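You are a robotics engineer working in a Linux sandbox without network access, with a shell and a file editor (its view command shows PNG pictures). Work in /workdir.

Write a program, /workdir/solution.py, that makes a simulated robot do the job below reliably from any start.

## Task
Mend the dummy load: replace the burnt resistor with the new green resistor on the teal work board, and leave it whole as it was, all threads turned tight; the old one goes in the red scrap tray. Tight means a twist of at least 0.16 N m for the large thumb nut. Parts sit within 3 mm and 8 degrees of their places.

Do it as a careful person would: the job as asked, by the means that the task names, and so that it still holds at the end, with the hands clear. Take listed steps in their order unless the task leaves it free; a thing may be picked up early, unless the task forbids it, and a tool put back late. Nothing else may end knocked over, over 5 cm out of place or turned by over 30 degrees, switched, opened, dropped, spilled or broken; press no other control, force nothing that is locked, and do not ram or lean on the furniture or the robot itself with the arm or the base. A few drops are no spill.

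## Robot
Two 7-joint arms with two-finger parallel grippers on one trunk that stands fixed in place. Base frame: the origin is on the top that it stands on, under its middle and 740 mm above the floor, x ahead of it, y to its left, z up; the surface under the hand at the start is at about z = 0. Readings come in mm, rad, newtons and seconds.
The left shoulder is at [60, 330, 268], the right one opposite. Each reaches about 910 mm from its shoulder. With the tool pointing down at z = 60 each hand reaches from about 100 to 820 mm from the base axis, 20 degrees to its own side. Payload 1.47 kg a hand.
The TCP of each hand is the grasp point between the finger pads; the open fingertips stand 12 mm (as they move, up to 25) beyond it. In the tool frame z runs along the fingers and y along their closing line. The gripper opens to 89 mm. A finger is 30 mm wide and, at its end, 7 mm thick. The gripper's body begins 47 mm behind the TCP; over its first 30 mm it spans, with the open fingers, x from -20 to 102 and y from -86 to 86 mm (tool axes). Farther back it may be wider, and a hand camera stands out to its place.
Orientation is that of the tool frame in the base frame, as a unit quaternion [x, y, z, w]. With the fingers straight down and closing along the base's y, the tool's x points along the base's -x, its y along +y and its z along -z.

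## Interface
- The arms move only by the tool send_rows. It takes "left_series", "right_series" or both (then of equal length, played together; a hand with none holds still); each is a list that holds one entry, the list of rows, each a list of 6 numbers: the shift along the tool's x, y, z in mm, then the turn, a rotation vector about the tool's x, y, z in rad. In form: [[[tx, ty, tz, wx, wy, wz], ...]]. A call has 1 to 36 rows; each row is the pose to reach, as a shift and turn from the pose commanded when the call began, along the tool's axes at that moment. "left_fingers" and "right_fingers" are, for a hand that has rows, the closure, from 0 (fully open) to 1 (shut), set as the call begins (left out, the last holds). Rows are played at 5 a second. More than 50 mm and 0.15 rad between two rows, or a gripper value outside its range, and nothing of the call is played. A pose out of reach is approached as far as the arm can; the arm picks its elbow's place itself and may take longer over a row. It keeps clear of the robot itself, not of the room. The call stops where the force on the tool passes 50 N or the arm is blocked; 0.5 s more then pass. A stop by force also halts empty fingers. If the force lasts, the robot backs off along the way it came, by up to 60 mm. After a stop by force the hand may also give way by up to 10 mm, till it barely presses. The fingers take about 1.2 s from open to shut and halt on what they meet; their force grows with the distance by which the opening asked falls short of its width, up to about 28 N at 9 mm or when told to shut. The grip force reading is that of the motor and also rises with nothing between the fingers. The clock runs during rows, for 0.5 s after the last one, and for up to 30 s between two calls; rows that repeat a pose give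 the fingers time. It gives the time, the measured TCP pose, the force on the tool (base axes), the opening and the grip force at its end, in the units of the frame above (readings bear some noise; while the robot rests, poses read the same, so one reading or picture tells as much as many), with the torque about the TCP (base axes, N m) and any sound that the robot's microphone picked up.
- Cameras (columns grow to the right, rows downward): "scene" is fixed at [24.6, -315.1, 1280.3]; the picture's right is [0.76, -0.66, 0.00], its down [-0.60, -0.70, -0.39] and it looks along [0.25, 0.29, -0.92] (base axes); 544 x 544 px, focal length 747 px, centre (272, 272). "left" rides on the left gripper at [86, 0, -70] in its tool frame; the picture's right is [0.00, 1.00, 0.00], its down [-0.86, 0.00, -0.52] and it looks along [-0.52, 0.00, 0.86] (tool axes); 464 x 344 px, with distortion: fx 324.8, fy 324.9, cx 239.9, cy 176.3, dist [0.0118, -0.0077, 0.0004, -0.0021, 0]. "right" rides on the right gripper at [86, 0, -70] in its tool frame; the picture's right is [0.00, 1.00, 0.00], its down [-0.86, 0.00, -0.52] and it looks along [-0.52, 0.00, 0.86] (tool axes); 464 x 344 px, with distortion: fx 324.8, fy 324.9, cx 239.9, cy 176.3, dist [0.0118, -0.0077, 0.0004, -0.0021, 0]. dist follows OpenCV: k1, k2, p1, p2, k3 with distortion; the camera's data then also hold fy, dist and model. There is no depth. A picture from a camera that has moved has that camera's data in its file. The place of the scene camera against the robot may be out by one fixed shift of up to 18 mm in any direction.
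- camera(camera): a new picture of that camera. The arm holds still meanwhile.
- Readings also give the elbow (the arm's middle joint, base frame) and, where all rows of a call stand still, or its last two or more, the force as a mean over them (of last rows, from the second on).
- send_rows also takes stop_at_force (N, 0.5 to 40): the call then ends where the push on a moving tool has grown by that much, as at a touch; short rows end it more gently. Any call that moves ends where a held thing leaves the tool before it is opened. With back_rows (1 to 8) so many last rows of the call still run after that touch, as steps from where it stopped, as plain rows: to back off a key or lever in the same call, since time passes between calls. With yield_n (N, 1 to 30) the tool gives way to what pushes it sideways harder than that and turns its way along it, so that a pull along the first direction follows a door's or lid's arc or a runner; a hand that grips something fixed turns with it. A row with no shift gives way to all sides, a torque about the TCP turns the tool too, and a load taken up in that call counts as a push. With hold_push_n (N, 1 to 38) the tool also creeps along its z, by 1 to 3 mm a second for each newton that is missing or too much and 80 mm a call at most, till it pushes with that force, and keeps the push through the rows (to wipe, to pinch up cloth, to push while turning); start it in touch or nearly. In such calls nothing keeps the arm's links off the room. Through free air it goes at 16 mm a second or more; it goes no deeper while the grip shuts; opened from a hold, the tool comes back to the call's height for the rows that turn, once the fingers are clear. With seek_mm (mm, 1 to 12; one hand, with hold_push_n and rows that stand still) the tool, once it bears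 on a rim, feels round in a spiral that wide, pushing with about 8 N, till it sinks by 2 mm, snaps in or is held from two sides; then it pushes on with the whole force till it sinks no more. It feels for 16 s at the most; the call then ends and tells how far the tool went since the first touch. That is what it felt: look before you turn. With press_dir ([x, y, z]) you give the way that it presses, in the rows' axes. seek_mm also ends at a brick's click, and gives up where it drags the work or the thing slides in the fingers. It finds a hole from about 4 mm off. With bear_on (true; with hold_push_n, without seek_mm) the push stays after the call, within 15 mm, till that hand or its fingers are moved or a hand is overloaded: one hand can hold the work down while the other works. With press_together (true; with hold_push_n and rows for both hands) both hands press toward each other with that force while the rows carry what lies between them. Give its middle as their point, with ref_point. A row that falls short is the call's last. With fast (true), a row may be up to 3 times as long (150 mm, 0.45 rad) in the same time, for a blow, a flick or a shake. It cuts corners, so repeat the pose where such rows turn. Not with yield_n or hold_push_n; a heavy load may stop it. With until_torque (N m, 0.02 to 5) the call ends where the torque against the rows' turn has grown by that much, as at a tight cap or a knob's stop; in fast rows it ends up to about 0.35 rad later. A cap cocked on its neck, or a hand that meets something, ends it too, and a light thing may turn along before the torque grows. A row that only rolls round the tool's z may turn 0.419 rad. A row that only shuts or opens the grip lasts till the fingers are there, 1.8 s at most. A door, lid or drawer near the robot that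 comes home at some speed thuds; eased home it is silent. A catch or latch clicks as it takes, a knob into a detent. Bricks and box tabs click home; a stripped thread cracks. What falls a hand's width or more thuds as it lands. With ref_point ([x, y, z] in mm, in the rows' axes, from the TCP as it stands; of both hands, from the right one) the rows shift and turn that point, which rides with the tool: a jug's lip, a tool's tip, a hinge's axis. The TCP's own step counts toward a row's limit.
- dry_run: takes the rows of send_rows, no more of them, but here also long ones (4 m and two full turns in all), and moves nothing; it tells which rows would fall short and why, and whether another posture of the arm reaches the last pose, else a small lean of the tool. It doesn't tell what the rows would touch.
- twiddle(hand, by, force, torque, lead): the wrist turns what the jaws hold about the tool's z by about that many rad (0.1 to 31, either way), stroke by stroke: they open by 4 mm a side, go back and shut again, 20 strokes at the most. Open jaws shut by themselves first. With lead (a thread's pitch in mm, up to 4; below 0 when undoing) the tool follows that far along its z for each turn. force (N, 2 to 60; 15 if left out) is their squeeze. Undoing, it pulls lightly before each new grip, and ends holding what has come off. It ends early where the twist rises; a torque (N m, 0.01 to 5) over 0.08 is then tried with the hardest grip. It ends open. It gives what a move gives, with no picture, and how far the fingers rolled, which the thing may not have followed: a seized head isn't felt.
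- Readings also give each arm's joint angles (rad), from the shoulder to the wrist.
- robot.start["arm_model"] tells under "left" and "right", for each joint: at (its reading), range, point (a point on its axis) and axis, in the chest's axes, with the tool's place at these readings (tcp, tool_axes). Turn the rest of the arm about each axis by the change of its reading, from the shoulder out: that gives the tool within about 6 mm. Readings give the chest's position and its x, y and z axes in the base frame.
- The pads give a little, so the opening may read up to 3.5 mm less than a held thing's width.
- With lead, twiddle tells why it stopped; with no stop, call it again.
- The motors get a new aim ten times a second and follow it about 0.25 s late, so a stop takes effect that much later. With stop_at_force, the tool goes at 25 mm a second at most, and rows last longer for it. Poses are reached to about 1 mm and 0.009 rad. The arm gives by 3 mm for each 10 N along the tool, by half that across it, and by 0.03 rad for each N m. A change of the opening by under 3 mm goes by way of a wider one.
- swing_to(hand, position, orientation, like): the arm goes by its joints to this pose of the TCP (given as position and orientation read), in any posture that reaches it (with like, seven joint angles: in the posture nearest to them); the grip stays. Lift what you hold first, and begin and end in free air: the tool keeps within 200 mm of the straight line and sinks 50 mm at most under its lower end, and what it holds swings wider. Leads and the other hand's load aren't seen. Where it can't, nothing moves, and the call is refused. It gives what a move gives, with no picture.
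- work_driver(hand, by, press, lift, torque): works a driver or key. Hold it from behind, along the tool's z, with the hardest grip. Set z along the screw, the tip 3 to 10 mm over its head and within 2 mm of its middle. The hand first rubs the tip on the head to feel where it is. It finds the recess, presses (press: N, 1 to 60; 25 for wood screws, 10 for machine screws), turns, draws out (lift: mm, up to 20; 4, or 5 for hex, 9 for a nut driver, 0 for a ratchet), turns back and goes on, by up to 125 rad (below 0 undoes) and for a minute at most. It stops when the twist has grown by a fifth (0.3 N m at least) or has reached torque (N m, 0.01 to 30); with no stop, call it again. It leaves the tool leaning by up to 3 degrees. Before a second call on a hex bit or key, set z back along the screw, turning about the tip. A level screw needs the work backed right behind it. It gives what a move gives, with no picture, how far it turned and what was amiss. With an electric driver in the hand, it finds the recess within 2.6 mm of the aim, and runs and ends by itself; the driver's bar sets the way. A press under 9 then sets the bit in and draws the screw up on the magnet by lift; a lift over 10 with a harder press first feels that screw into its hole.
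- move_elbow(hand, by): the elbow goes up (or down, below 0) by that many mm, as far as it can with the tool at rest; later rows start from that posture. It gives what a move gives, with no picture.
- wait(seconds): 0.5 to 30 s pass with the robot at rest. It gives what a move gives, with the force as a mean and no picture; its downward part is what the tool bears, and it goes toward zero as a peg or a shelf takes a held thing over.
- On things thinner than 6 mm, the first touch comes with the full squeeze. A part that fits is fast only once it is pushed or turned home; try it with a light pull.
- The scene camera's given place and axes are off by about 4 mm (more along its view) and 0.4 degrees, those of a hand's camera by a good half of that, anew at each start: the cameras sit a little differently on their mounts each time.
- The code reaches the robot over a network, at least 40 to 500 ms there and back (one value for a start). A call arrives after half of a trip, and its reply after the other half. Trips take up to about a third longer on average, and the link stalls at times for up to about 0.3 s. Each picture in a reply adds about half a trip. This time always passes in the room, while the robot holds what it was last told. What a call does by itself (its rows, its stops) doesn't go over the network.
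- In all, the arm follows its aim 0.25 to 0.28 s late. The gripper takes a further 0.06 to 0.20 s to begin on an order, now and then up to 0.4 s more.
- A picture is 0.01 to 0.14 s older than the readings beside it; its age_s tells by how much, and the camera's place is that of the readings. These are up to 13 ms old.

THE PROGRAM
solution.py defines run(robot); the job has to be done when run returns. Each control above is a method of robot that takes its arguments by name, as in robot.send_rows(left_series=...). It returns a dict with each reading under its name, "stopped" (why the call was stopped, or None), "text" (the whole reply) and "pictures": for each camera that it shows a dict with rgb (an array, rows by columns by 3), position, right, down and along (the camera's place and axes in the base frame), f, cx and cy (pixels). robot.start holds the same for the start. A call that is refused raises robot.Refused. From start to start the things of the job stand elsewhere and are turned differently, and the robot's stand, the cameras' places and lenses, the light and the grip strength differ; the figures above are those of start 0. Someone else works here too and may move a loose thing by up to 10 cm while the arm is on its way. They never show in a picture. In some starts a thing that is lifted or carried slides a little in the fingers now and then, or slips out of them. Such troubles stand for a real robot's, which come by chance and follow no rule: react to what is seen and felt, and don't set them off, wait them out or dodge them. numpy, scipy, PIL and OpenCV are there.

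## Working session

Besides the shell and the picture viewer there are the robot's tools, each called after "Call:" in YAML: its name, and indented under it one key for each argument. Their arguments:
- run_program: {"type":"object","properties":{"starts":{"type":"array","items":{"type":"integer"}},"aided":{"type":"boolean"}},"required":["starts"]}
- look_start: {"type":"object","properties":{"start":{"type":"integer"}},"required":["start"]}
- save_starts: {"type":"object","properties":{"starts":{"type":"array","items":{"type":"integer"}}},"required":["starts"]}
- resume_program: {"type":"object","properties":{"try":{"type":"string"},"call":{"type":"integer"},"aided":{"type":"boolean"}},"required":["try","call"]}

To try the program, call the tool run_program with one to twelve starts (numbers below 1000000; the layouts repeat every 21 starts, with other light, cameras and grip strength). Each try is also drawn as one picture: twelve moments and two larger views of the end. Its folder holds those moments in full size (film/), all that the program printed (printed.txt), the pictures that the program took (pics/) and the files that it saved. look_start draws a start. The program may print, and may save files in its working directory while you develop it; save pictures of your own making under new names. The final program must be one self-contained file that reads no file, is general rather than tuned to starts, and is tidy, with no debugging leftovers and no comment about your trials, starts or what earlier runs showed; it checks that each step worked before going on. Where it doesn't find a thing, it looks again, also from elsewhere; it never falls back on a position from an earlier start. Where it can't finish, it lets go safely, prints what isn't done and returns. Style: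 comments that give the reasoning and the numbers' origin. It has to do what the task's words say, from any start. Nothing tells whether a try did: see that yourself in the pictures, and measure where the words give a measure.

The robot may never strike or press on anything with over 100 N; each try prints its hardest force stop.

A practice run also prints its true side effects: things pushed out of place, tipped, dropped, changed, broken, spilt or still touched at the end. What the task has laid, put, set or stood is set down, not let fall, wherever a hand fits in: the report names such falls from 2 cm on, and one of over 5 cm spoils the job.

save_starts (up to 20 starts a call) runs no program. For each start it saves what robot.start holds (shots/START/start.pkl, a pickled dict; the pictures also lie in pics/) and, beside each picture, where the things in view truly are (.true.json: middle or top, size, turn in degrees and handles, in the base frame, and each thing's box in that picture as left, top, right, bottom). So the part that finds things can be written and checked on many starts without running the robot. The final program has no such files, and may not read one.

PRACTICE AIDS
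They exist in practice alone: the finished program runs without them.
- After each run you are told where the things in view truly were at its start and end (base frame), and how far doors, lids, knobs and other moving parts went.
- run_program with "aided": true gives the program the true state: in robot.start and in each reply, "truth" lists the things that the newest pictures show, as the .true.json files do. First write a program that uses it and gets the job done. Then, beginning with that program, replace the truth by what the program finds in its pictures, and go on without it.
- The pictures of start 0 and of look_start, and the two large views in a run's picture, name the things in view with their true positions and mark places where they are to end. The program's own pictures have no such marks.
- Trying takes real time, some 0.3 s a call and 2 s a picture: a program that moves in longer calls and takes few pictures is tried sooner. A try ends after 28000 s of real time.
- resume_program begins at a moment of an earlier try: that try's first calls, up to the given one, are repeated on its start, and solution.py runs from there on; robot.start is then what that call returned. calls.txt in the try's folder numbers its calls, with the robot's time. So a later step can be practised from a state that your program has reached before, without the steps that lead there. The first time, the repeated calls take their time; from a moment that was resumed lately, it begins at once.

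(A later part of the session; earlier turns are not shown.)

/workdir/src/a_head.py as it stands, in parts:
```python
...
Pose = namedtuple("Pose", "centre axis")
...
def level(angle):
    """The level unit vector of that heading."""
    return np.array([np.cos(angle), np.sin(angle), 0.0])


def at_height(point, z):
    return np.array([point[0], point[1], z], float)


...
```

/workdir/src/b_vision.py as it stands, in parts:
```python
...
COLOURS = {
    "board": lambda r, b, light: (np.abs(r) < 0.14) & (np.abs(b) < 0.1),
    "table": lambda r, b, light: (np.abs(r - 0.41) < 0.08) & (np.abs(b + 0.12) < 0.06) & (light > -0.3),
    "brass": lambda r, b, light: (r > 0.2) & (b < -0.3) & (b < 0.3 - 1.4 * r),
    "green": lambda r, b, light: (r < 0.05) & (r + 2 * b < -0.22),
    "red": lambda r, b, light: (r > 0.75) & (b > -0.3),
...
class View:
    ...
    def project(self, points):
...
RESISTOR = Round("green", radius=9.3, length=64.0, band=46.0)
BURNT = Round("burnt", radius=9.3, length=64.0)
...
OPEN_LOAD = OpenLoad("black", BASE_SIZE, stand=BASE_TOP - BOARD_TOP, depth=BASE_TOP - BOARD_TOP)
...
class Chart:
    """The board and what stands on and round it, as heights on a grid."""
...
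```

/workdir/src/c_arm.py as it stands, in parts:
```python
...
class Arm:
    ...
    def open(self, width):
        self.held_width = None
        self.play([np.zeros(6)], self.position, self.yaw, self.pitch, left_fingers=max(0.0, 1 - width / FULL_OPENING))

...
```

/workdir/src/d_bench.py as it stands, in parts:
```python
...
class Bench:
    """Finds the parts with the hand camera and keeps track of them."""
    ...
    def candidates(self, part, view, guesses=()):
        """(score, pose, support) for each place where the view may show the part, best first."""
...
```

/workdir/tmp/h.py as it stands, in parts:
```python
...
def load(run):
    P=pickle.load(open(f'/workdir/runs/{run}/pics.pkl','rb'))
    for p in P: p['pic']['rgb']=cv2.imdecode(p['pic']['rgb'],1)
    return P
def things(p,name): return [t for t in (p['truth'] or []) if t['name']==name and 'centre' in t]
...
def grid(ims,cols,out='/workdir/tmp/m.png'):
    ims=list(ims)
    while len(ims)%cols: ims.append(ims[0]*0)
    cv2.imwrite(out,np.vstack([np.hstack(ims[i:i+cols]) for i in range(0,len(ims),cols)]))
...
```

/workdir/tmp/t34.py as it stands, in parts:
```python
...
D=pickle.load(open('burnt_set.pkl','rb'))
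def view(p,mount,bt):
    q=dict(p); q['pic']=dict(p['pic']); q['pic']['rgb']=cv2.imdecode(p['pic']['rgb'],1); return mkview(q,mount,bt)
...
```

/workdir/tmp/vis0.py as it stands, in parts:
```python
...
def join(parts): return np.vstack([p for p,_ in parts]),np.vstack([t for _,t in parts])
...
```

```bash
cd /workdir && cat src/e_job.py
```

```text
# ---------------------------------------------------------------------------------------------
# The job
# ---------------------------------------------------------------------------------------------

TRIES = 12
CARRY = 150.0                # underside of a carried part: it clears the studs even if it slides
STROKE = 2 * WRIST_SWING     # of the wrist, on a nut
STROKE_RISE = PITCH * STROKE / (2 * np.pi)
STROKE_OPENING = 36.0
TIGHT = 0.35                 # twice the 0.16 N m asked for, as the wrist's reading is noisy
# Sockets, holes and nuts have about 1 mm of play. After a miss the aim is moved round by this.
NUDGES = [(0, 0), (0, 0), (1.2, 0), (-1.2, 0), (0, 1.2), (0, -1.2), (1.5, 1.5), (-1.5, 1.5), (-1.5, -1.5), (1.5, -1.5)]


class Job:
    def __init__(self, robot):
        self.robot = robot
        self.arm = Arm(robot)
        self.bench = Bench(self.arm)
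        self.held = None   # the part last gripped,
        self.grasp = None  # how it was taken,
        self.grip = None   # and its pose in the tool frame, for as long as it is carried

    def steps(self):
        bench = self.bench
        return [
            ("find the parts", self.look_round),
            ("take off the first nut", lambda: self.bring(bench.nuts[0], self.lay_down)),
            ("take off the second nut", lambda: self.bring(bench.nuts[1], self.lay_down)),
            ("take off the cover", self.take_off_cover),
            ("put the burnt resistor in the scrap tray", self.scrap_burnt),
            ("plug in the new resistor", lambda: self.bring(bench.new, self.plug_in)),
            ("put the cover back", lambda: self.bring(bench.cover, self.put_cover_on)),
            ("screw on and tighten the first nut", lambda: self.bring(bench.nuts[0], self.screw_on)),
            ("screw on and tighten the second nut", lambda: self.bring(bench.nuts[1], self.screw_on)),
            ("check the finished work", self.check_result),
        ]

    # Taking and putting

    def bring(self, part, put):
        """Pick the part up and put(part) it; after any setback find it again and start over."""
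        bench = self.bench
        for _ in range(TRIES):
            try:
                if self.arm.held_width:  # it is askew or would not go in: take it and the load afresh
                    self.empty_hand()
                    bench.find(bench.load)
                self.arm.get_ready()  # rows let the elbow drift, which costs reach
                bench.find(part)
                if part is not bench.burnt or not bench.in_tray(part):
                    self.pick_up(part)
                    put(part)
                return
            except Setback as setback:
                print(f"The {part.name}: {setback}. Trying again.")
        raise Trouble(f"the {part.name} did not get there in {TRIES} tries")

    def empty_hand(self):
        """Set down what is carried. A nut that is still on its thread is only let go."""
        if self.grip:
            self.lay_down(self.held)
        else:
            self.arm.open(STROKE_OPENING)

    def reach_for(self, part):
        """Bring the open fingers round the part, watching on the way down that it stays put."""
        arm, bench = self.arm, self.bench
        for _ in range(3):
            grasp = bench.in_reach(part.pose, bench.grasps(part))
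            if grasp is None:
                raise Trouble(f"the {part.name} is out of reach")
            part.missed.append(grasp)
            arm.open(opening_for(grasp))
            arm.travel(at_height(part.pose.centre + grasp.offset, TRAVEL), grasp.yaw, grasp.pitch)
            # First stop: the fingertips 12 mm over its top.
            over = part.block()[2] + 12 + FINGER_REACH - (part.pose.centre + grasp.offset)[2]
            for height in (over, 0):
                if arm.move(part.pose.centre + grasp.offset + height * UP, guard=6):
                    break
                # One in a socket is placed by the load, and is hard to see among its neighbours.
                if not bench.in_socket(part) and not bench.stays(part):
                    break
            else:
                return grasp
            bench.find(part)
        raise Setback("the fingers could not get round it")

    def pick_up(self, part):
        arm, bench = self.arm, self.bench
        self.held, self.grasp, self.grip = part, self.reach_for(part), None
        if bench.stud_under(part, part.pose) is not None:
            self.unscrew(part)
        else:
            arm.shut()
        position, axes = arm.measured()
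        self.grip = Pose(axes.T @ (part.pose.centre - position), axes.T @ self.grasp.axis)
        start = arm.position
        if arm.move(start + 25 * UP, guard=15):
            arm.move(start, guard=4)
            arm.open(opening_for(self.grasp))
            raise Setback("it is caught on something")
        part.missed = []
        if part is bench.cover:
            bench.load.kind, bench.load.pose = OPEN_LOAD, Pose(bench.on_load(0, BASE_TOP), bench.load.pose.axis)
        arm.move(at_height(start, self.carry_height(part)))
        squarely = -4.5 < arm.held_width - part.width < 2.5  # the pads may give by 3.5 mm
        if not (squarely and (part.kind.upright(part.pose.axis) or part is bench.burnt)):
            raise Setback("it has to be stood up first")

    def carry_height(self, part):
        return CARRY + part.kind.stand + np.linalg.norm(self.grip.centre)

    def carry(self, part, place, yaw, pitch=0.0):
        """Take the part over that place.

        A fall onto the load would do the most harm, so the part comes to it and leaves it from the
        side, and is turned at the end that is further from it.
        """
        arm, load = self.arm, self.bench.load.pose
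        way = [at_height(end, self.carry_height(part)) for end in (arm.position, place)]
        near, far = sorted(way, key=lambda end: gap(end, load.centre))
        if covers(load, BASE_SIZE, near) and not covers(load, BASE_SIZE, far):
            across = np.cross(UP, load.axis)
            way.insert(1, near + np.copysign(80, (far - near) @ across) * across)
        meanwhile = yaw if far is way[0] else arm.yaw
        for point in way:
            arm.travel(point, easy_yaw(meanwhile, point))
        arm.travel(way[-1], yaw, pitch)

    def measure_grip(self, part):
        """See how the part sits in the fingers now; it may have slid down in them."""
        view = self.arm.look()
        position, axes = view.tool
        centre, axis = position + axes @ self.grip.centre, axes @ self.grip.axis
        # Its colour shows the slide to a few mm; its edges settle the matter.
        slid = sorted((Pose(centre - slide * UP, axis) for slide in range(-9, 28, 3)),
                      key=lambda pose: -view.match(part.kind, pose))
        pose, support = max((fit(view, part.kind.outline, guess, (1, 1, 3), (0, 0, 1), axes, (6, 4, 3, 2, 2))
                             for guess in [Pose(centre, axis), *slid[:3]]), key=lambda result: result[1])
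        if support < part.sure:
            raise Setback("it sits askew in the fingers")
        self.grip = Pose(axes.T @ (pose.centre - position), axes.T @ pose.axis)

    def tcp_for(self, centre):
        """Where the TCP must be for the held part's middle to be there."""
        return centre - tool_axes(self.arm.yaw, self.arm.pitch) @ self.grip.centre

    def touch_down(self, part, pose):
        """Lower the part until it bears, and let go."""
        tcp = self.tcp_for(pose.centre)
        if not (self.arm.move(tcp + 10 * UP, guard=4) or self.arm.move(tcp - 15 * UP, step=3, guard=3)):
            raise Setback("there was nothing under it")
        self.release(part, pose)

    def release(self, part, pose):
        self.arm.open(opening_for(self.grasp))
        part.pose, self.grip = pose, None

    def lay_down(self, part):
        """Set the part on a free spot of the board, as near to upright as the hand can turn it."""
        bench = self.bench
        pose, yaw, pitch = bench.spot(part, self.grip)
        self.carry(part, pose.centre, yaw, pitch)
        self.touch_down(part, pose)
        bench.find(part)
        if bench.floor_under(part, part.pose.centre) != BOARD_TOP:
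            raise Setback("it did not stay on the board")

    def insert(self, part, centre, yaw, depth, in_view=0.0):
        """Lower the part into its seat, whose rim it meets `depth` mm before it is home.

        From `in_view` mm over home upward, nothing stands between it and the camera.
        """
        arm = self.arm
        self.carry(part, centre, yaw)
        self.measure_grip(part)
        for nudge in NUDGES:
            aim = centre + [*nudge, 0]
            arm.move(self.tcp_for(aim) + (max(depth, in_view) + 6) * UP, guard=6)
            self.measure_grip(part)
            tcp = self.tcp_for(aim)
            if not (arm.move(tcp + (depth + 4) * UP, guard=6) or arm.move(tcp - 6 * UP, step=2.5, guard=3.5)):
                break
            short = arm.measured()[0][2] - tcp[2]
            if abs(short) < 4:
                return
            if short < 0:
                break
            arm.move(arm.position + 5 * UP)
        raise Setback("it would not go home")

    # The steps

    def look_round(self):
        park_right_arm(self.robot)
        self.arm.get_ready()
        self.bench.survey(self.robot.start["pictures"]["scene"])

    def unscrew(self, nut):
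        """Undo the nut between the open fingers, stroke by stroke, and end up holding it."""
        arm = self.arm
        arm.roll(outward(nut.pose.centre) - WRIST_SWING - arm.yaw)
        for _ in range(14):
            arm.shut()
            arm.roll(STROKE, STROKE_RISE)
            nut.pose = Pose(nut.pose.centre + STROKE_RISE * UP, UP)
            if nut.pose.centre[2] > NUT_LOOSE - 0.5:  # it is off when a light pull lifts it
                start = arm.position
                if not arm.move(start + 4 * UP, step=0.5, guard=3):
                    nut.pose = Pose(nut.pose.centre + 4 * UP, UP)
                    return
                arm.move(start)
            arm.open(STROKE_OPENING)
            arm.roll(-STROKE)
        raise Setback("it does not come off its stud")

    def take_off_cover(self):
        bench = self.bench
        bench.find(bench.load)
        self.bring(bench.cover, self.lay_down)

    def scrap_burnt(self):
        bench = self.bench
        for _ in range(3):
            view = bench.find(bench.load)
            occupants = [bench.occupant(view, socket) for socket in SOCKETS]
            if occupants.count(RESISTOR) == len(SOCKETS) - 1 and BURNT in occupants:
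                break
        else:
            raise Trouble("no single resistor in the load looks burnt")
        bench.socket = SOCKETS[occupants.index(BURNT)]
        bench.burnt.pose = bench.seat(bench.socket)
        self.bring(bench.burnt, self.put_in_tray)
        if bench.occupant(bench.find(bench.load), bench.socket) is not None:
            raise Trouble("the burnt resistor's socket is not empty")

    def put_in_tray(self, part):
        bench, tray = self.bench, self.bench.tray
        self.carry(part, tray.pose.centre, bench.fixed_yaw(tray))
        for _ in range(TRIES):
            bench.find(tray)
            axis = tool_axes(bench.fixed_yaw(tray)) @ self.grip.axis
            centre = at_height(tray.pose.centre, TRAY_FLOOR + part.kind.height(axis))
            self.carry(part, centre, bench.fixed_yaw(tray))
            # A last look with the resistor's foot still well over the rim.
            if not self.arm.move(self.tcp_for(centre) + 45 * UP, guard=4) and bench.stays(tray):
                break
        else:
            raise Setback("the tray does not stay put")
        self.touch_down(part, Pose(centre, axis))
        bench.find(tray)
        bench.find(part)
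        if not bench.in_tray(part):
            raise Setback("it is not in the tray")

    def plug_in(self, part):
        bench = self.bench
        centre = bench.seat(bench.socket).centre
        yaw = nearest_yaw(heading(bench.load.pose.axis), centre)
        self.insert(part, centre, yaw, SOCKET_RIM - BASE_TOP, in_view=STUD_TIP - BASE_TOP)
        self.release(part, Pose(centre, UP))
        bench.find(part)
        if not bench.in_socket(part):
            raise Setback("it is not in its socket")

    def put_cover_on(self, cover):
        bench, load = self.bench, self.bench.load
        centre = at_height(load.pose.centre, COVER_TOP)
        # Its top is 2 mm thick and goes over the studs.
        self.insert(cover, centre, within_wrist(heading(load.pose.axis), centre), STUD_TIP - COVER_TOP + 2)
        self.release(cover, Pose(centre, load.pose.axis))
        bench.find(cover)
        if np.linalg.norm(cover.pose.centre - centre) > 2.5:
            raise Setback("it does not sit on the load")
        load.kind, load.pose = SHUT_LOAD, Pose(centre, load.pose.axis)

    def screw_on(self, nut):
        arm, bench = self.arm, self.bench
        centre = bench.on_load(STUDS[bench.nuts.index(nut)], NUT_LOOSE)
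        middle = outward(centre)
        self.insert(nut, centre, easy_yaw(arm.yaw, centre), STUD_TIP - (NUT_LOOSE - NUT.stand))
        # The stud holds it now. Grip it anew about the stud's axis and run it down.
        self.release(nut, Pose(centre, UP))
        arm.move(centre + nut.grip * UP)
        for _ in range(12):
            arm.roll(middle + WRIST_SWING - arm.yaw)
            arm.shut()
            sink = min(STROKE_RISE, arm.position[2] - NUT_HOME - nut.grip)
            snug = arm.roll(-STROKE, -sink, until_torque=0.1)
            arm.open(STROKE_OPENING)
            if snug:
                break
        else:
            raise Setback("its thread does not catch")
        arm.move(at_height(centre, NUT_HOME + nut.grip), middle)
        if not any("torque asked for" in arm.twiddle(by=6, torque=TIGHT, lead=PITCH) for _ in range(3)):
            raise Setback("it does not get tight")
        nut.pose = Pose(at_height(centre, NUT_HOME), UP)
        self.confirm_home(nut)

    def confirm_home(self, nut):
        self.bench.find(nut)
        if self.bench.stud_under(nut, nut.pose) is None or nut.pose.centre[2] > NUT_HOME + 2.5:
            raise Setback("it is not down on the cover")

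    def check_result(self):
        bench = self.bench
        bench.find(bench.tray)
        self.bring(bench.burnt, self.put_in_tray)  # only a look, if it is still there
        bench.find(bench.load)
        for nut in bench.nuts:
            self.confirm_home(nut)

    def stand_clear(self):
        """Set down anything still held, and take the hand away."""
        for _ in range(2):
            if self.arm.held_width:
                with contextlib.suppress(Setback, Trouble, self.robot.Refused):
                    self.empty_hand()
        with contextlib.suppress(Setback, self.robot.Refused):
            if self.arm.held_width:  # no better place: let go wherever it first bears
                self.arm.move(at_height(self.arm.position, FINGER_REACH), guard=3)
                self.arm.open(opening_for(self.grasp))
            self.arm.rise(TRAVEL + 60)


def run(robot):
    job = Job(robot)
    steps = job.steps()
    for number, (_, step) in enumerate(steps):
        try:
            step()
        except (Setback, Trouble, robot.Refused) as reason:
            print(f"Stopped: {reason}. Not done: " + "; ".join(name for name, _ in steps[number:]) + ".")
            break
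    else:
        print("The dummy load is mended, and the burnt resistor is in the scrap tray.")
    job.stand_clear()
```

```bash
cd /workdir && cat src/z_dev.py src/x_drop.py; cat tmp/t34.py; cat tmp/t33.py; cat tmp/ed.py; cat tmp/h3.py; cat tmp/h.py; cat tmp/dump.py; ls runs | tail -30
```

```text
# ======== practice only: logging wrapper ========
import pickle, time, traceback
np.set_printoptions(precision=1, suppress=True, linewidth=250)
_run = run
LOG = None
SPY = None
def log(*a):
    print(*a, file=LOG, flush=True)
class Spy:
    def __init__(s, robot):
        s.r = robot; s.Refused = robot.Refused; s.start = robot.start; s.last = robot.start; s.pics = []; s.truth = robot.start.get('truth'); s.n = 0; s.hook = None
    def __getattr__(s, name):
        def call(**k):
            if s.hook: k = s.hook(name, k) or k
            s.n += 1
            try: r = getattr(s.r, name)(**k)
            except s.Refused as e:
                log('REFUSED', name, e); raise
            if r.get('truth'): s.truth = r['truth']
            if name == 'camera':
                p = dict(r['pictures'][k['camera']]); p['rgb'] = cv2.imencode('.png', p['rgb'])[1]
                tag = '>'.join(f.name for f in traceback.extract_stack()[:-1] if f.name not in ('run', '<lambda>', 'look', 'bring', 'w', '<listcomp>', '<module>') and 'solution' in f.filename)
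                s.pics.append(dict(tag=tag, pic=p, truth=r.get('truth'), read={a: v for a, v in s.last.items() if a.startswith('left') or a == 'time_s'}))
                log('PIC', len(s.pics) - 1, tag)
            elif 'left_position' in r:
                s.last = r
                o = {a: (round(b, 2) if isinstance(b, float) else b) for a, b in k.items() if 'series' not in a and a not in ('position', 'orientation', 'like')}
                R = Rotation.from_quat(r['left_orientation']).as_matrix()
                extra = [l for l in r['text'].split('\n') if not l.startswith(('right', 'chest', 'left_', 'time_s', 'left joints', 'stops so'))]
                log('#%d t%.1f' % (s.n, r['time_s']), name, o, 'p', np.array(r['left_position']), 'yaw %.0f' % np.degrees(heading(R[:, 0])), 'q3 %.1f q7 %.1f' % (r['left_joint angles'][2], r['left_joint angles'][6]), 'F', np.array(r['left_wrist_force']), 'Tz', r['left_wrist_torque'][2], 'w', r['left_width'], extra or '')
            return r
        return call
NAMES = {'nut': 'large thumb nut', 'cover': 'vented cover', 'new': 'green resistor', 'burnt': 'burnt resistor', 'tray': 'red scrap tray', 'load': 'dummy load base'}
def true_near(part, c):
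    name = [v for k, v in NAMES.items() if k in part.name][0]
    T = [t for t in (SPY.truth or []) if t['name'] == name and 'centre' in t]
    if not T: return 'no truth'
    t = min(T, key=lambda t: gap(t['centre'], c)); dz = {'large thumb nut': 2.4, 'vented cover': 35, 'red scrap tray': 13}.get(name, 0)
    if name == 'large thumb nut': dz *= np.cos(np.radians(t.get('tilt', 0)))
    return 'err %s tilt %s' % (c - np.array(t['centre']) - dz * UP, t.get('tilt'))
def after(cls, name, note):
    f = getattr(cls, name)
    def w(self, *a, **k):
        try: r = f(self, *a, **k)
        except (Setback, Trouble) as e:
            log('  !!', name, repr(e)); raise
        note(self, r, *a); return r
    setattr(cls, name, w)
after(Bench, 'candidates', lambda b, r, part, *a: log('  cand', part.name, [('%.2f/%.2f' % (sc / max(su, 1e-6), su), p.centre.round(1).tolist(), p.axis.round(2).tolist()) for sc, p, su in r[:3]], true_near(part, r[0][1].centre) if r else ''))
after(Bench, 'spot', lambda b, r, part, g: log('  spot', part.name, r[0].centre, r[0].axis.round(2).tolist(), 'yaw %.0f pitch %.0f' % (np.degrees(r[1]), np.degrees(r[2]))))
after(Job, 'reach_for', lambda j, g, part: log('  grasp', part.name, part.pose.centre, part.pose.axis.round(2).tolist(), 'off', g.offset, 'yaw %.0f pitch %.0f w %.0f' % (*np.degrees([g.yaw, g.pitch]), g.width), g.rights, true_near(part, part.pose.centre)))
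after(Bench, 'calibrate', lambda b, r, v: log('  mount', b.arm.mount[:3], b.arm.mount[3:] * 1000, [true_near(n, n.pose.centre) for n in b.nuts]))
after(Job, 'measure_grip', lambda j, r, part: log('  grip', j.grip.centre, true_near(part, j.arm.measured()[0] + j.arm.measured()[1] @ j.grip.centre)))
for _n in ('pick_up', 'lay_down', 'insert', 'reach_for', 'put_in_tray', 'screw_on'):
    after(Job, _n, lambda j, r, part, *a, _n=_n: log('== t%.0f' % SPY.last['time_s'], _n, part.name))
_init = Job.__init__
def _i(self, robot):
    _init(self, robot); SPY.job = self
Job.__init__ = _i
def run(robot):
    global LOG, SPY
    LOG = open('log.txt', 'w'); SPY = Spy(robot); t0 = time.time()
    if 'inject' in globals(): inject(SPY)
    try: globals().get('practice', _run)(SPY)
    except Exception as e:
        traceback.print_exc(file=LOG); print('CRASH', repr(e))
    finally:
        b = SPY.job.bench
        pickle.dump(SPY.pics, open('pics.pkl', 'wb')); pickle.dump((SPY.job.arm.mount, SPY.job.arm.board_tint, b.chart and vars(b.chart)), open('state.pkl', 'wb'))
        print('wall %.0f sim %.0f pics %d' % (time.time() - t0, SPY.last['time_s'], len(SPY.pics))); LOG.close()

def practice(robot):
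    rng = np.random.default_rng(int(np.asarray(robot.start['pictures']['scene']['rgb']).sum()) % 100000)
    job = Job(robot); arm, bench = job.arm, job.bench
    steps = dict(enumerate(s for _, s in job.steps()))
    def true_of(part):
        name = [v for k, v in NAMES.items() if k in part.name][0]
        return [(t['centre'], t.get('tilt')) for t in SPY.truth if t['name'] == name and 'centre' in t and not any(gap(t['centre'], c) < 5 for c in bench.twins(part))]
    def drop(part):
        load = bench.load.pose.centre
        res = part in (bench.new, bench.burnt)
        mode = rng.choice(['socket', 'side', 'side', 'lane', 'lane'] if res else ['edge', 'edge', 'pitch'])
        pitch = 0.0
        if res:
            seat = bench.seat(bench.socket).centre
            place = seat + [rng.normal(0, .7), rng.normal(0, .7), 0] if 'socket' in mode else seat + [rng.choice([-1, 1]) * rng.uniform(2, 47), 0, 0] if 'side' in mode else load + [rng.choice([-80, 80]), rng.uniform(-120, 120), 0]
            yaw = -np.pi / 2
        elif mode == 'edge':
            place = load + [rng.choice([-1, 1]) * rng.uniform(18, 45), rng.uniform(-80, 80), 0]; yaw = outward(place)
        else:
            place = load + [rng.choice([-90, 90]), rng.uniform(-120, 120), 0]; pitch = rng.uniform(0.3, 1.0); yaw = outward(place)
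        job.carry(part, place, yaw, pitch)
        if 'lane' in mode:
            arm.held_width = None; goal = arm.position + [0, 90, 0]
            arm.play(arm.rows_through(np.linspace(arm.aim(), np.r_[goal, arm.yaw, 0], 4)[1:]), goal, arm.yaw, 0.0, left_fingers=0.3)
        else: arm.open(42)
        job.grip = None
        robot.wait(seconds=3); arm.rise(); arm.look_down(at_height(load, 520))
        log('DROP', part.name, mode, place, '->', true_of(part))
    _bring = job.bring
    plan = {'first nut:lay_down': 0, 'second nut:lay_down': 1, 'burnt resistor:put_in_tray': 1, 'new resistor:plug_in': 1, 'first nut:screw_on': 1}
    def bring(part, put):
        for k in list(plan):
            if k.startswith(part.name) and plan[k] and (('screw' in k) == (bench.socket is not None and part in bench.nuts)):
                plan[k] -= 1; t0 = SPY.last['time_s']
                _bring(part, drop); _bring(part, put)
                log('RESULT ok', part.name, 't %.0f' % (SPY.last['time_s'] - t0)); return
        _bring(part, put)
    job.bring = bring
    global print
    print = lambda *a, **k: __builtins__['print'](*a, **k) if k or 'Trying again' not in str(a) else log('SETBACK', *a)
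    try:
        for s in steps.values(): s()
        print('all done')
    except (Trouble, Setback) as e:
        log('RESULT FAILED', e); print('FAILED', e)
    job.stand_clear()
from h3 import *
D=pickle.load(open('burnt_set.pkl','rb'))
def view(p,mount,bt):
    q=dict(p); q['pic']=dict(p['pic']); q['pic']['rgb']=cv2.imdecode(p['pic']['rgb'],1); return mkview(q,mount,bt)
def truepose(t):
    tl=np.radians(t['tilt']); return Pose(np.array(t['centre'])-[0,0,.7], UP if abs(np.cos(tl))>.99 else None)
if __name__=='__main__':
  import collections
  S=collections.defaultdict(list)
  for run,i,p,mount,bt,t in D:
    if abs(t['tilt']-90)>3: continue
    v=view(p,mount,bt); c=np.array(t['centre']); T=v.tint-bt
    def at(P):
        u=v.project(P); ok=v.shows(u); u=np.rint(u[ok]).astype(int); return T[u[:,1],u[:,0]]
    # axis heading: darkest line through the centre
    hs=np.radians(np.arange(0,180,3)); top=c+9*unit(v.eye-c)
    sc=[np.mean(at(top+np.linspace(-22,22,15)[:,None]*level(h))[:,2]) for h in hs]; ax=level(hs[np.nanargmin(sc)])
    for z in (0,6,11,15,18,21,27):
        x=at(top+np.array([[-z],[z]])*ax)
        if len(x): S[run,'z%02d'%z]+=list(x)
    L=[q for q in things(p,'vented cover')]; base=things(p,'dummy load base')
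    if base:
        b0=np.array(base[0]['centre'])+[0,8,0]
        for s in (-1,1):
            pts=np.array([[b0[0]+s*31,b0[1]+y,33] for y in (-80,-43,0,43,80)])
            if (v.eye[0]-b0[0])*s>0: S[run,'top']+=list(at(pts))
            if (v.eye[0]-b0[0])*s>70: S[run,'side']+=list(at(pts+[s*7,0,-12]))
  for k in sorted({k[1] for k in S}):
    print(k)
    for run in sorted({k[0] for k in S}):
        if S[run,k]: print('   ',run,np.percentile(S[run,k],[15,50,85],axis=0).T.round(2).tolist())
from h3 import *
out=[]; data=[]
for run in ['016_start10','016_start23','016_start25','016_start28','016_start30','015_start23','015_start25','015_start28','015_start10']:
    P=pickle.load(open(f'/workdir/runs/{run}/pics.pkl','rb')); mount,bt,ch=pickle.load(open(f'/workdir/runs/{run}/state.pkl','rb'))
    n=0; last=None
    for i,p in enumerate(P):
        T=things(p,'burnt resistor')
        if not T: continue
        t=T[0]; c=np.array(t['centre'])
        if abs(c[2]-65)<2 and t.get('tilt',0)<3: continue
        pos,R=toolpose(p)
        if last is not None and np.linalg.norm(pos-last[0])<15 and np.abs(R-last[1]).max()<.3: continue
        q=dict(p); q['pic']=dict(p['pic']); q['pic']['rgb']=cv2.imdecode(p['pic']['rgb'],1); v=mkview(q,mount,bt)
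        if not v.shows(v.project(c),25) or p['read']['left_width']<24: continue
        last=pos,R; data.append((run,i,p,mount,bt,t)); n+=1
        if n>=14: break
pickle.dump(data,open('burnt_set.pkl','wb')); print(len(data)); print(data[0][5])
import collections; print(collections.Counter(d[0] for d in data))
ims=[]
for run in ['016_start10','016_start23','016_start25','016_start28','016_start30']:
  for _,i,p,mount,bt,t in [d for d in data if d[0]==run][1:7:2]:
    q=dict(p); q['pic']=dict(p['pic']); q['pic']['rgb']=cv2.imdecode(p['pic']['rgb'],1); v=mkview(q,mount,bt)
    u=tuple(map(float,v.project(np.array(t['centre']))))
    a=cv2.getRectSubPix(np.clip(v.rgb[:,:,::-1]*1.6,0,255).astype(np.uint8),(100,100),u); m=cv2.getRectSubPix(v.mask('burnt').astype(np.uint8)*255,(100,100),u)
    ims+= [cv2.resize(a,None,fx=2,fy=2),cv2.resize(cv2.cvtColor(m,8),None,fx=2,fy=2)]
grid(ims,6)
def sub(path, old, new, count=1):
    s=open(path).read()
    assert s.count(old)>=1, (path, old[:60])
    assert count!=1 or s.count(old)==1, (path, 'many', old[:60])
    open(path,'w').write(s.replace(old,new))
def between(path, start, end, new):
    s=open(path).read(); a=s.index(start); b=s.index(end,a) if end else len(s)
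    open(path,'w').write(s[:a]+new+s[b:])
A,B,C,D,J=['/workdir/src/'+f for f in 'a_head.py b_vision.py c_arm.py d_bench.py e_job.py'.split()]
import sys; sys.path.insert(0,'/workdir/tmp')
from h import *
exec(''.join(open('/workdir/src/'+f).read() for f in 'a_head.py b_vision.py c_arm.py d_bench.py e_job.py'.split()))
def mkview(p,mount,bt):
    t,R=toolpose(p); v=View(p['pic'],t+R@(CAMERA_PLACE+mount[:3]),R@turn(mount[3:])@CAMERA_AXES,bt); v.tool=t,R; v.rgb=p["pic"]["rgb"]; return v
import pickle,cv2,numpy as np,glob
np.set_printoptions(precision=2,suppress=True,linewidth=220)
def load(run):
    P=pickle.load(open(f'/workdir/runs/{run}/pics.pkl','rb'))
    for p in P: p['pic']['rgb']=cv2.imdecode(p['pic']['rgb'],1)
    return P
def things(p,name): return [t for t in (p['truth'] or []) if t['name']==name and 'centre' in t]
def draw(view,shapes,z=4,pad=20,box=None):
    im=cv2.resize(view.rgb[:,:,::-1],None,fx=z,fy=z,interpolation=cv2.INTER_CUBIC); U=[]
    for P,T in shapes:
        uv=(view.project(P)+.5)*z-.5; U.append(uv)
        for u in uv: cv2.circle(im,(int(round(u[0])),int(round(u[1]))),1,(255,0,255),-1)
    if box:
        c=np.vstack(U); c=(c.min(0)+c.max(0))/2; return cv2.getRectSubPix(im,box,(float(c[0]),float(c[1])))
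    return im
def grid(ims,cols,out='/workdir/tmp/m.png'):
    ims=list(ims)
    while len(ims)%cols: ims.append(ims[0]*0)
    cv2.imwrite(out,np.vstack([np.hstack(ims[i:i+cols]) for i in range(0,len(ims),cols)]))
from scipy.spatial.transform import Rotation as _R
def toolpose(p): return np.array(p['read']['left_position']),_R.from_quat(p['read']['left_orientation']).as_matrix()
import pickle,sys,cv2,numpy as np
# dump.py out cols scale  run:tag[:k] ...
out,cols,sc=sys.argv[1],int(sys.argv[2]),float(sys.argv[3]); ims=[]
for a in sys.argv[4:]:
    run,tag,*k=a.split(':'); P=pickle.load(open(f'runs/{run}/pics.pkl','rb'))
    S=[(i,p) for i,p in enumerate(P) if (p['tag']==tag if not tag.isdigit() else i==int(tag))]
    if k: S=[S[int(j)] for j in k[0].split(',') if int(j)<len(S)]
    for i,p in S:
        im=cv2.imdecode(p['pic']['rgb'],1)[:,:,::-1].copy(); im=cv2.resize(im,(int(464*sc),int(344*sc)),interpolation=cv2.INTER_CUBIC)
        cv2.putText(im,f"{run[4:]} {i} {p['tag']}",(3,12),0,0.4,(0,255,255),1); ims.append(im)
while len(ims)%cols: ims.append(ims[0]*0)
cv2.imwrite(out,np.vstack([np.hstack(ims[i:i+cols]) for i in range(0,len(ims),cols)]))
011_start23
011_start24
011_start25
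011_start26
011_start27
011_start28
011_start30
011_start32
011_start33
011_start37
012_start0
013_start10
013_start22
013_start24
013_start27
013_start32
013_start37
014_start32
015_start10
015_start23
015_start24
015_start25
015_start28
015_start30
016_start10
016_start23
016_start24
016_start25
016_start28
016_start30
```

```bash
cd /workdir/tmp && cat > t35.py <<'EOF'
from t34 import *
def masks(v):
    r,b,light=np.moveaxis(v.tint-v.board_tint,-1,0)
    old=(r>0.2)&(r<0.75)&(b>-0.33)&(b<0.05)&(light<0.15)
    brown=(r-b>0.46)&(r<0.78)&(b>-0.33)&(light<0.2)
    return old,brown
ims=[]
for run in ['016_start10','016_start23','016_start25','016_start28','016_start30','015_start23','015_start25','015_start28']:
  for _,i,p,mount,bt,t in [d for d in D if d[0]==run][1:9:4]:
    v=view(p,mount,bt)
    u=tuple(map(float,v.project(np.array(t['centre']))))
    a=cv2.getRectSubPix(np.clip(v.rgb[:,:,::-1]*1.6,0,255).astype(np.uint8),(140,140),u)
    o,b=masks(v)
    m=cv2.getRectSubPix((o*110+(b&o)*145).astype(np.uint8),(140,140),u)
    ims+= [cv2.resize(a,None,fx=1.5,fy=1.5),cv2.resize(cv2.cvtColor(m,8),None,fx=1.5,fy=1.5)]
grid(ims,8)
EOF
python3 t35.py
```

```text
(no output)
```

View /workdir/tmp/m.png

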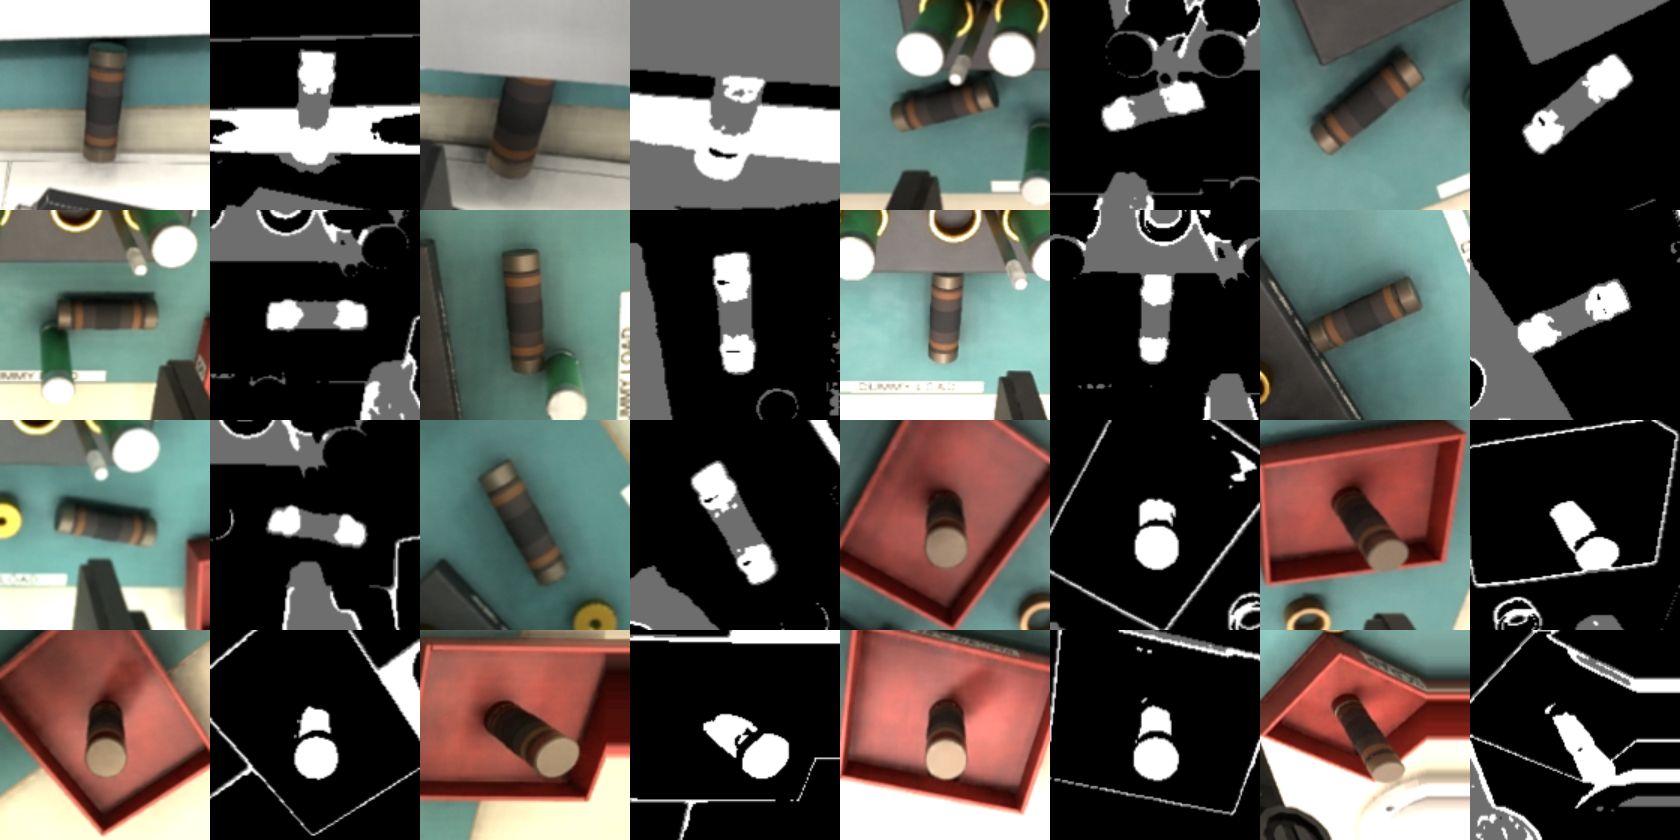

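```bash
cd /workdir/tmp && cat > t36.py <<'EOF'
from t34 import *
import sys,collections,time
def disc(n): return cv2.getStructuringElement(cv2.MORPH_ELLIPSE,(n,n))
def mk(K,O=5):
    def f(r,b,light):
        dull=(r>0.2)&(r<0.78)&(b>-0.33)&(b<0.05)&(light<0.2)
        ends=cv2.morphologyEx((dull&(r-b>0.46)).astype(np.uint8),cv2.MORPH_OPEN,disc(O))
        return dull&(cv2.morphologyEx(ends,cv2.MORPH_CLOSE,disc(K),borderType=cv2.BORDER_CONSTANT,borderValue=0)>0)
    return f
old=lambda r,b,light:(r>0.2)&(r<0.75)&(b>-0.33)&(b<0.05)&(light<0.15)
CH={}
def bench_for(run,p):
    if run not in CH:
        ch=Chart.__new__(Chart); vars(ch).update(pickle.load(open(f'/workdir/runs/{run}/state.pkl','rb'))[2])
        P=pickle.load(open(f'/workdir/runs/{run}/pics.pkl','rb'))
        CH[run]=ch,P
    ch,P=CH[run]; b=Bench(None); b.chart=ch
    i=[k for k,q in enumerate(P) if q['read']==p['read']][0]
    def last(name):
        for q in P[i::-1]:
            T=things(q,name)
            if T: return T[0]
    def pose(t,z): return Pose(at_height(t['centre'],z),level(np.radians(t.get('turn',0))))
    t=last('dummy load base'); b.load.kind=OPEN_LOAD; b.load.pose=Pose(at_height(np.array(t['centre'])+[0,8,0],33),level(-np.pi/2))
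    b.tray.pose=pose(last('red scrap tray'),35); b.cover.pose=pose(last('vented cover'),79)
    return b
if __name__=='__main__':
  print(D[0][5]); 
  for name,f in [('old',old),('61',mk(61)),('91',mk(91))]:
    COLOURS['burnt']=f; res=collections.defaultdict(list); t0=time.time()
    for n,(run,i,p,mount,bt,t) in enumerate(D):
        v=view(p,mount,bt); b=bench_for(run,p); c=np.array(t['centre'])
        F=b.candidates(b.burnt,v)
        if not F: res[run].append('%d:-'%n); continue
        e=np.linalg.norm(F[0][1].centre-c)
        res[run].append('%d:%s%.2f'%(n,'' if e<3 else 'X%.0f/'%e,F[0][2]))
    print(name,time.time()-t0)
    for r in res: print('  ',r,' '.join(res[r]))
EOF
python3 t36.py
```

```text
{'name': 'burnt resistor', 'centre': [477.0, 28.0, 19.0], 'size': [19.0, 19.0, 64.0], 'yaw': -98.0, 'tilt': 91, 'foot_top_z': [5.0, 32.0]}
old 123.93860840797424
   016_start10 0:- 1:- 2:- 3:- 4:- 5:- 6:- 7:- 8:- 9:- 10:- 11:- 12:- 13:-
   016_start23 14:0.82 15:- 16:- 17:0.78 18:0.77 19:0.76 20:- 21:0.89 22:X189/0.39 23:0.76 24:0.99 25:0.91 26:0.88 27:0.93
   016_start25 28:0.80 29:0.69 30:0.77 31:0.86 32:0.92 33:0.85 34:0.91 35:0.64 36:0.89 37:0.91 38:X193/0.34 39:0.92 40:0.76 41:0.78
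   016_start28 42:X148/0.64 43:- 44:0.80 45:- 46:0.64 47:X347/0.50 48:X167/0.91 49:X269/0.87 50:0.70 51:0.66 52:X256/0.81 53:X337/0.94 54:0.73 55:X90/0.89
   016_start30 56:X101/0.64 57:0.74 58:- 59:0.78 60:0.77 61:0.86 62:X370/0.77 63:0.86 64:0.74 65:0.84 66:X374/0.94 67:0.78 68:X262/0.50 69:0.78
   015_start23 70:0.89 71:X17/0.65 72:1.00 73:0.72 74:X15/0.68 75:0.88 76:0.93 77:0.61 78:- 79:0.82 80:0.72 81:X24/0.58 82:0.47 83:0.81
   015_start25 84:X18/0.62 85:X17/0.64 86:0.89 87:X87/0.66 88:X246/0.34 89:X323/0.59 90:0.89 91:X323/0.62 92:0.88 93:X20/0.59 94:0.86 95:X308/0.83 96:0.84 97:X17/0.73
   015_start28 98:0.93 99:X180/0.75 100:X11/0.60 101:X508/0.87 102:1.00 103:X25/0.62 104:X21/0.48 105:1.00 106:X131/0.50 107:X16/0.75 108:X18/0.99 109:- 110:X20/0.51 111:1.00
   015_start10 112:X18/0.65 113:0.82 114:0.47 115:X126/0.66
61 59.60095548629761
   016_start10 0:X160/0.47 1:- 2:- 3:X88/0.26 4:- 5:X80/0.35 6:- 7:X87/0.30 8:- 9:X77/0.34 10:- 11:X83/0.36 12:- 13:X86/0.35
   016_start23 14:X14/0.88 15:0.70 16:- 17:0.78 18:0.77 19:0.73 20:X14/0.89 21:0.89 22:X35/0.53 23:X167/0.31 24:0.99 25:0.91 26:0.89 27:0.93
   016_start25 28:0.85 29:0.69 30:0.77 31:0.86 32:0.91 33:0.84 34:0.91 35:0.64 36:0.89 37:0.92 38:- 39:0.92 40:0.76 41:0.78
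   016_start28 42:X14/0.93 43:X56/0.39 44:0.81 45:0.74 46:X14/0.66 47:0.77 48:0.85 49:0.95 50:0.69 51:0.69 52:- 53:X4/0.82 54:0.74 55:0.58
   016_start30 56:X104/0.28 57:0.74 58:X33/0.30 59:0.78 60:X14/0.68 61:0.85 62:X185/0.34 63:0.85 64:0.76 65:0.86 66:X34/0.32 67:0.77 68:0.74 69:0.78
   015_start23 70:0.89 71:1.00 72:1.00 73:0.72 74:X43/0.38 75:0.88 76:0.93 77:0.59 78:X32/0.34 79:0.80 80:0.70 81:0.85 82:X9/0.37 83:0.78
   015_start25 84:0.97 85:X17/0.65 86:0.88 87:X449/0.28 88:- 89:X21/0.62 90:0.88 91:X8/0.64 92:0.88 93:X5/0.64 94:0.85 95:X15/0.43 96:0.84 97:X17/0.74
   015_start28 98:0.95 99:0.96 100:X143/0.28 101:X13/0.46 102:1.00 103:X58/0.53 104:X278/0.32 105:1.00 106:- 107:- 108:1.00 109:- 110:X146/0.30 111:1.00
   015_start10 112:X18/0.65 113:0.96 114:- 115:0.65
91 66.97901153564453
   016_start10 0:X88/0.64 1:- 2:- 3:X102/0.35 4:- 5:X80/0.34 6:- 7:X84/0.32 8:- 9:X77/0.35 10:- 11:X83/0.36 12:- 13:X84/0.35
   016_start23 14:0.81 15:0.72 16:- 17:0.77 18:0.77 19:0.73 20:X14/0.89 21:0.89 22:X299/0.54 23:X165/0.34 24:0.99 25:0.91 26:0.89 27:0.92
   016_start25 28:0.84 29:0.68 30:0.77 31:0.86 32:0.95 33:0.84 34:0.91 35:0.64 36:0.89 37:0.92 38:- 39:0.92 40:0.76 41:0.80
   016_start28 42:X14/0.92 43:X24/0.36 44:0.80 45:X17/0.61 46:X25/0.51 47:X214/0.35 48:X20/0.66 49:0.95 50:0.69 51:0.68 52:X100/0.31 53:X39/0.61 54:0.73 55:0.58
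   016_start30 56:X101/0.62 57:0.74 58:X32/0.27 59:X20/0.65 60:X25/0.47 61:X15/0.57 62:X100/0.68 63:0.86 64:0.76 65:0.85 66:X34/0.31 67:0.77 68:0.74 69:0.78
   015_start23 70:0.89 71:1.00 72:1.00 73:0.72 74:- 75:0.86 76:0.92 77:0.59 78:X32/0.34 79:0.81 80:0.70 81:0.85 82:X16/0.38 83:0.81
   015_start25 84:0.97 85:X17/0.65 86:0.88 87:X85/0.65 88:X44/0.53 89:X296/0.34 90:0.88 91:X198/0.35 92:0.86 93:X6/0.49 94:0.86 95:0.47 96:0.84 97:X87/0.55
   015_start28 98:0.95 99:0.96 100:X145/0.27 101:- 102:1.00 103:X275/0.30 104:X145/0.28 105:1.00 106:0.85 107:X266/0.45 108:1.00 109:X40/0.31 110:X123/0.55 111:1.00
   015_start10 112:X18/0.65 113:0.95 114:X96/0.30 115:0.65
```

```bash
cd /workdir/tmp && sed -i "s/t.get('turn',0)/t.get('yaw',0)/" t36.py && cat > t37.py <<'EOF'
from t36 import *
from multiprocessing import Pool
def far(m): return cv2.distanceTransform(m.astype(np.uint8),cv2.DIST_L2,5)
def charred(v,R,O):
    r,b,light=np.moveaxis(v.tint-v.board_tint,-1,0)
    dull=(r>0.2)&(r<0.9)&(b>-0.45)&(b<0.05)&(light<0.2)&(r+0.5*b<0.72)
    ends=cv2.morphologyEx((dull&(r-b>0.46)).astype(np.uint8),cv2.MORPH_OPEN,disc(O))
    reach=R*v.focal[0]/((v.eye[2]-20)/max(-v.axes[2,2],.5))
    return dull&(far(far(ends==0)<reach)>reach-2)
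class Ringed(Round):
    def outline(s,eye,pose): return RESISTOR.outline(eye,pose)
def one(a):
    n,R,O,ring=a
    run,i,p,mount,bt,t=D[n]
    v=view(p,mount,bt); b=bench_for(run,p); c=np.array(t['centre'])
    v.masks['burnt']=charred(v,R,O)
    if ring: b.burnt.kind=Ringed('burnt',9.3,64.)
    F=b.candidates(b.burnt,v)
    if not F: return '%d:-'%n
    e=np.linalg.norm(F[0][1].centre-c)
    return '%d:%s%.2f'%(n,'' if e<3.5 else 'X%.0f/'%e,F[0][2])
if __name__=='__main__':
  cv2.setNumThreads(1)
  for cfg in [(22,5,0),(22,5,1)]:
    with Pool(2) as P: out=P.map(one,[(n,*cfg) for n in range(14,len(D))],chunksize=14)
    print(cfg)
    for k in range(0,len(out),14): print('  ',' '.join(out[k:k+14]))
EOF
OMP_NUM_THREADS=1 python3 t37.py
```

```text
(22, 5, 0)
   14:0.81 15:0.72 16:X244/0.53 17:0.78 18:0.78 19:0.73 20:0.78 21:0.89 22:X35/0.53 23:X258/0.77 24:0.97 25:0.91 26:0.88 27:0.93
   28:0.81 29:0.69 30:0.77 31:0.86 32:0.92 33:0.84 34:0.91 35:0.64 36:0.89 37:0.92 38:X185/0.34 39:0.92 40:0.76 41:0.78
   42:X14/0.93 43:X138/0.50 44:0.80 45:0.77 46:0.64 47:0.76 48:0.89 49:0.93 50:0.69 51:0.69 52:X257/0.79 53:X15/0.89 54:0.73 55:0.59
   56:X37/0.43 57:0.74 58:X287/0.92 59:0.78 60:0.78 61:0.88 62:X105/0.30 63:0.86 64:0.76 65:0.86 66:X191/0.55 67:0.77 68:0.76 69:0.78
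   70:0.91 71:1.00 72:1.00 73:0.72 74:X15/0.71 75:0.85 76:0.93 77:0.61 78:- 79:0.78 80:X400/0.95 81:0.85 82:0.47 83:0.81
   84:0.97 85:0.99 86:0.89 87:X87/0.66 88:X105/0.55 89:0.99 90:0.88 91:0.99 92:0.86 93:0.97 94:0.86 95:X58/0.62 96:0.85 97:0.51
   98:0.95 99:0.97 100:X11/0.58 101:X508/0.87 102:1.00 103:X25/0.61 104:X36/0.46 105:1.00 106:X102/0.43 107:X16/0.77 108:1.00 109:X41/0.44 110:X20/0.51 111:1.00
   112:X285/0.69 113:0.96 114:X88/0.45 115:0.64
(22, 5, 1)
   14:0.75 15:0.62 16:- 17:0.76 18:0.71 19:0.56 20:0.74 21:0.68 22:X35/0.58 23:X258/0.75 24:0.84 25:0.75 26:0.66 27:0.71
   28:0.68 29:0.63 30:0.64 31:0.77 32:0.75 33:0.62 34:0.80 35:0.57 36:0.80 37:0.74 38:X186/0.31 39:0.86 40:0.64 41:0.74
   42:X15/0.84 43:X137/0.43 44:X14/0.66 45:0.67 46:0.61 47:0.72 48:0.79 49:0.83 50:0.64 51:0.59 52:X256/0.77 53:X15/0.83 54:0.63 55:0.57
   56:X34/0.48 57:0.71 58:X310/0.73 59:0.71 60:0.63 61:0.68 62:X106/0.27 63:0.76 64:0.65 65:0.71 66:X192/0.54 67:0.67 68:0.68 69:0.69
   70:0.81 71:0.84 72:0.86 73:0.75 74:X15/0.62 75:0.74 76:0.84 77:0.58 78:- 79:0.71 80:X400/0.95 81:0.75 82:0.49 83:0.68
   84:0.82 85:0.85 86:0.78 87:X16/0.48 88:X397/0.23 89:0.76 90:0.75 91:0.82 92:0.73 93:0.80 94:0.74 95:X70/0.50 96:0.74 97:0.42
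   98:0.84 99:0.83 100:X11/0.48 101:X495/0.32 102:0.93 103:X16/0.50 104:X26/0.41 105:0.89 106:X97/0.41 107:X16/0.61 108:0.91 109:X91/0.46 110:X20/0.37 111:0.92
   112:0.83 113:0.84 114:X75/0.28 115:0.65
```

```bash
cd /workdir/tmp && cat > t38.py <<'EOF'
from t37 import *
ims=[]
for n in map(int,sys.argv[1:]):
    run,i,p,mount,bt,t=D[n]
    v=view(p,mount,bt); b=bench_for(run,p); c=np.array(t['centre'])
    v.masks['burnt']=m=charred(v,22,5)
    F=b.candidates(b.burnt,v)
    im=np.clip(v.rgb[:,:,::-1]*1.3,0,255).astype(np.uint8).copy()
    cs,_=cv2.findContours(m.astype(np.uint8),cv2.RETR_LIST,cv2.CHAIN_APPROX_NONE); cv2.drawContours(im,cs,-1,(0,255,255),1)
    if F:
        for P,T in BURNT.outline(v.eye,F[0][1]):
            for u in v.project(P): cv2.circle(im,(int(u[0]),int(u[1])),1,(255,0,255),-1)
    cv2.putText(im,str(n),(3,14),0,.5,(0,0,255),2); ims.append(im)
grid(ims,4)
EOF
python3 t38.py 16 22 23 38 42 43 52 53 56 58 62 66 80 101 74 112
```

```text
(no output)
```

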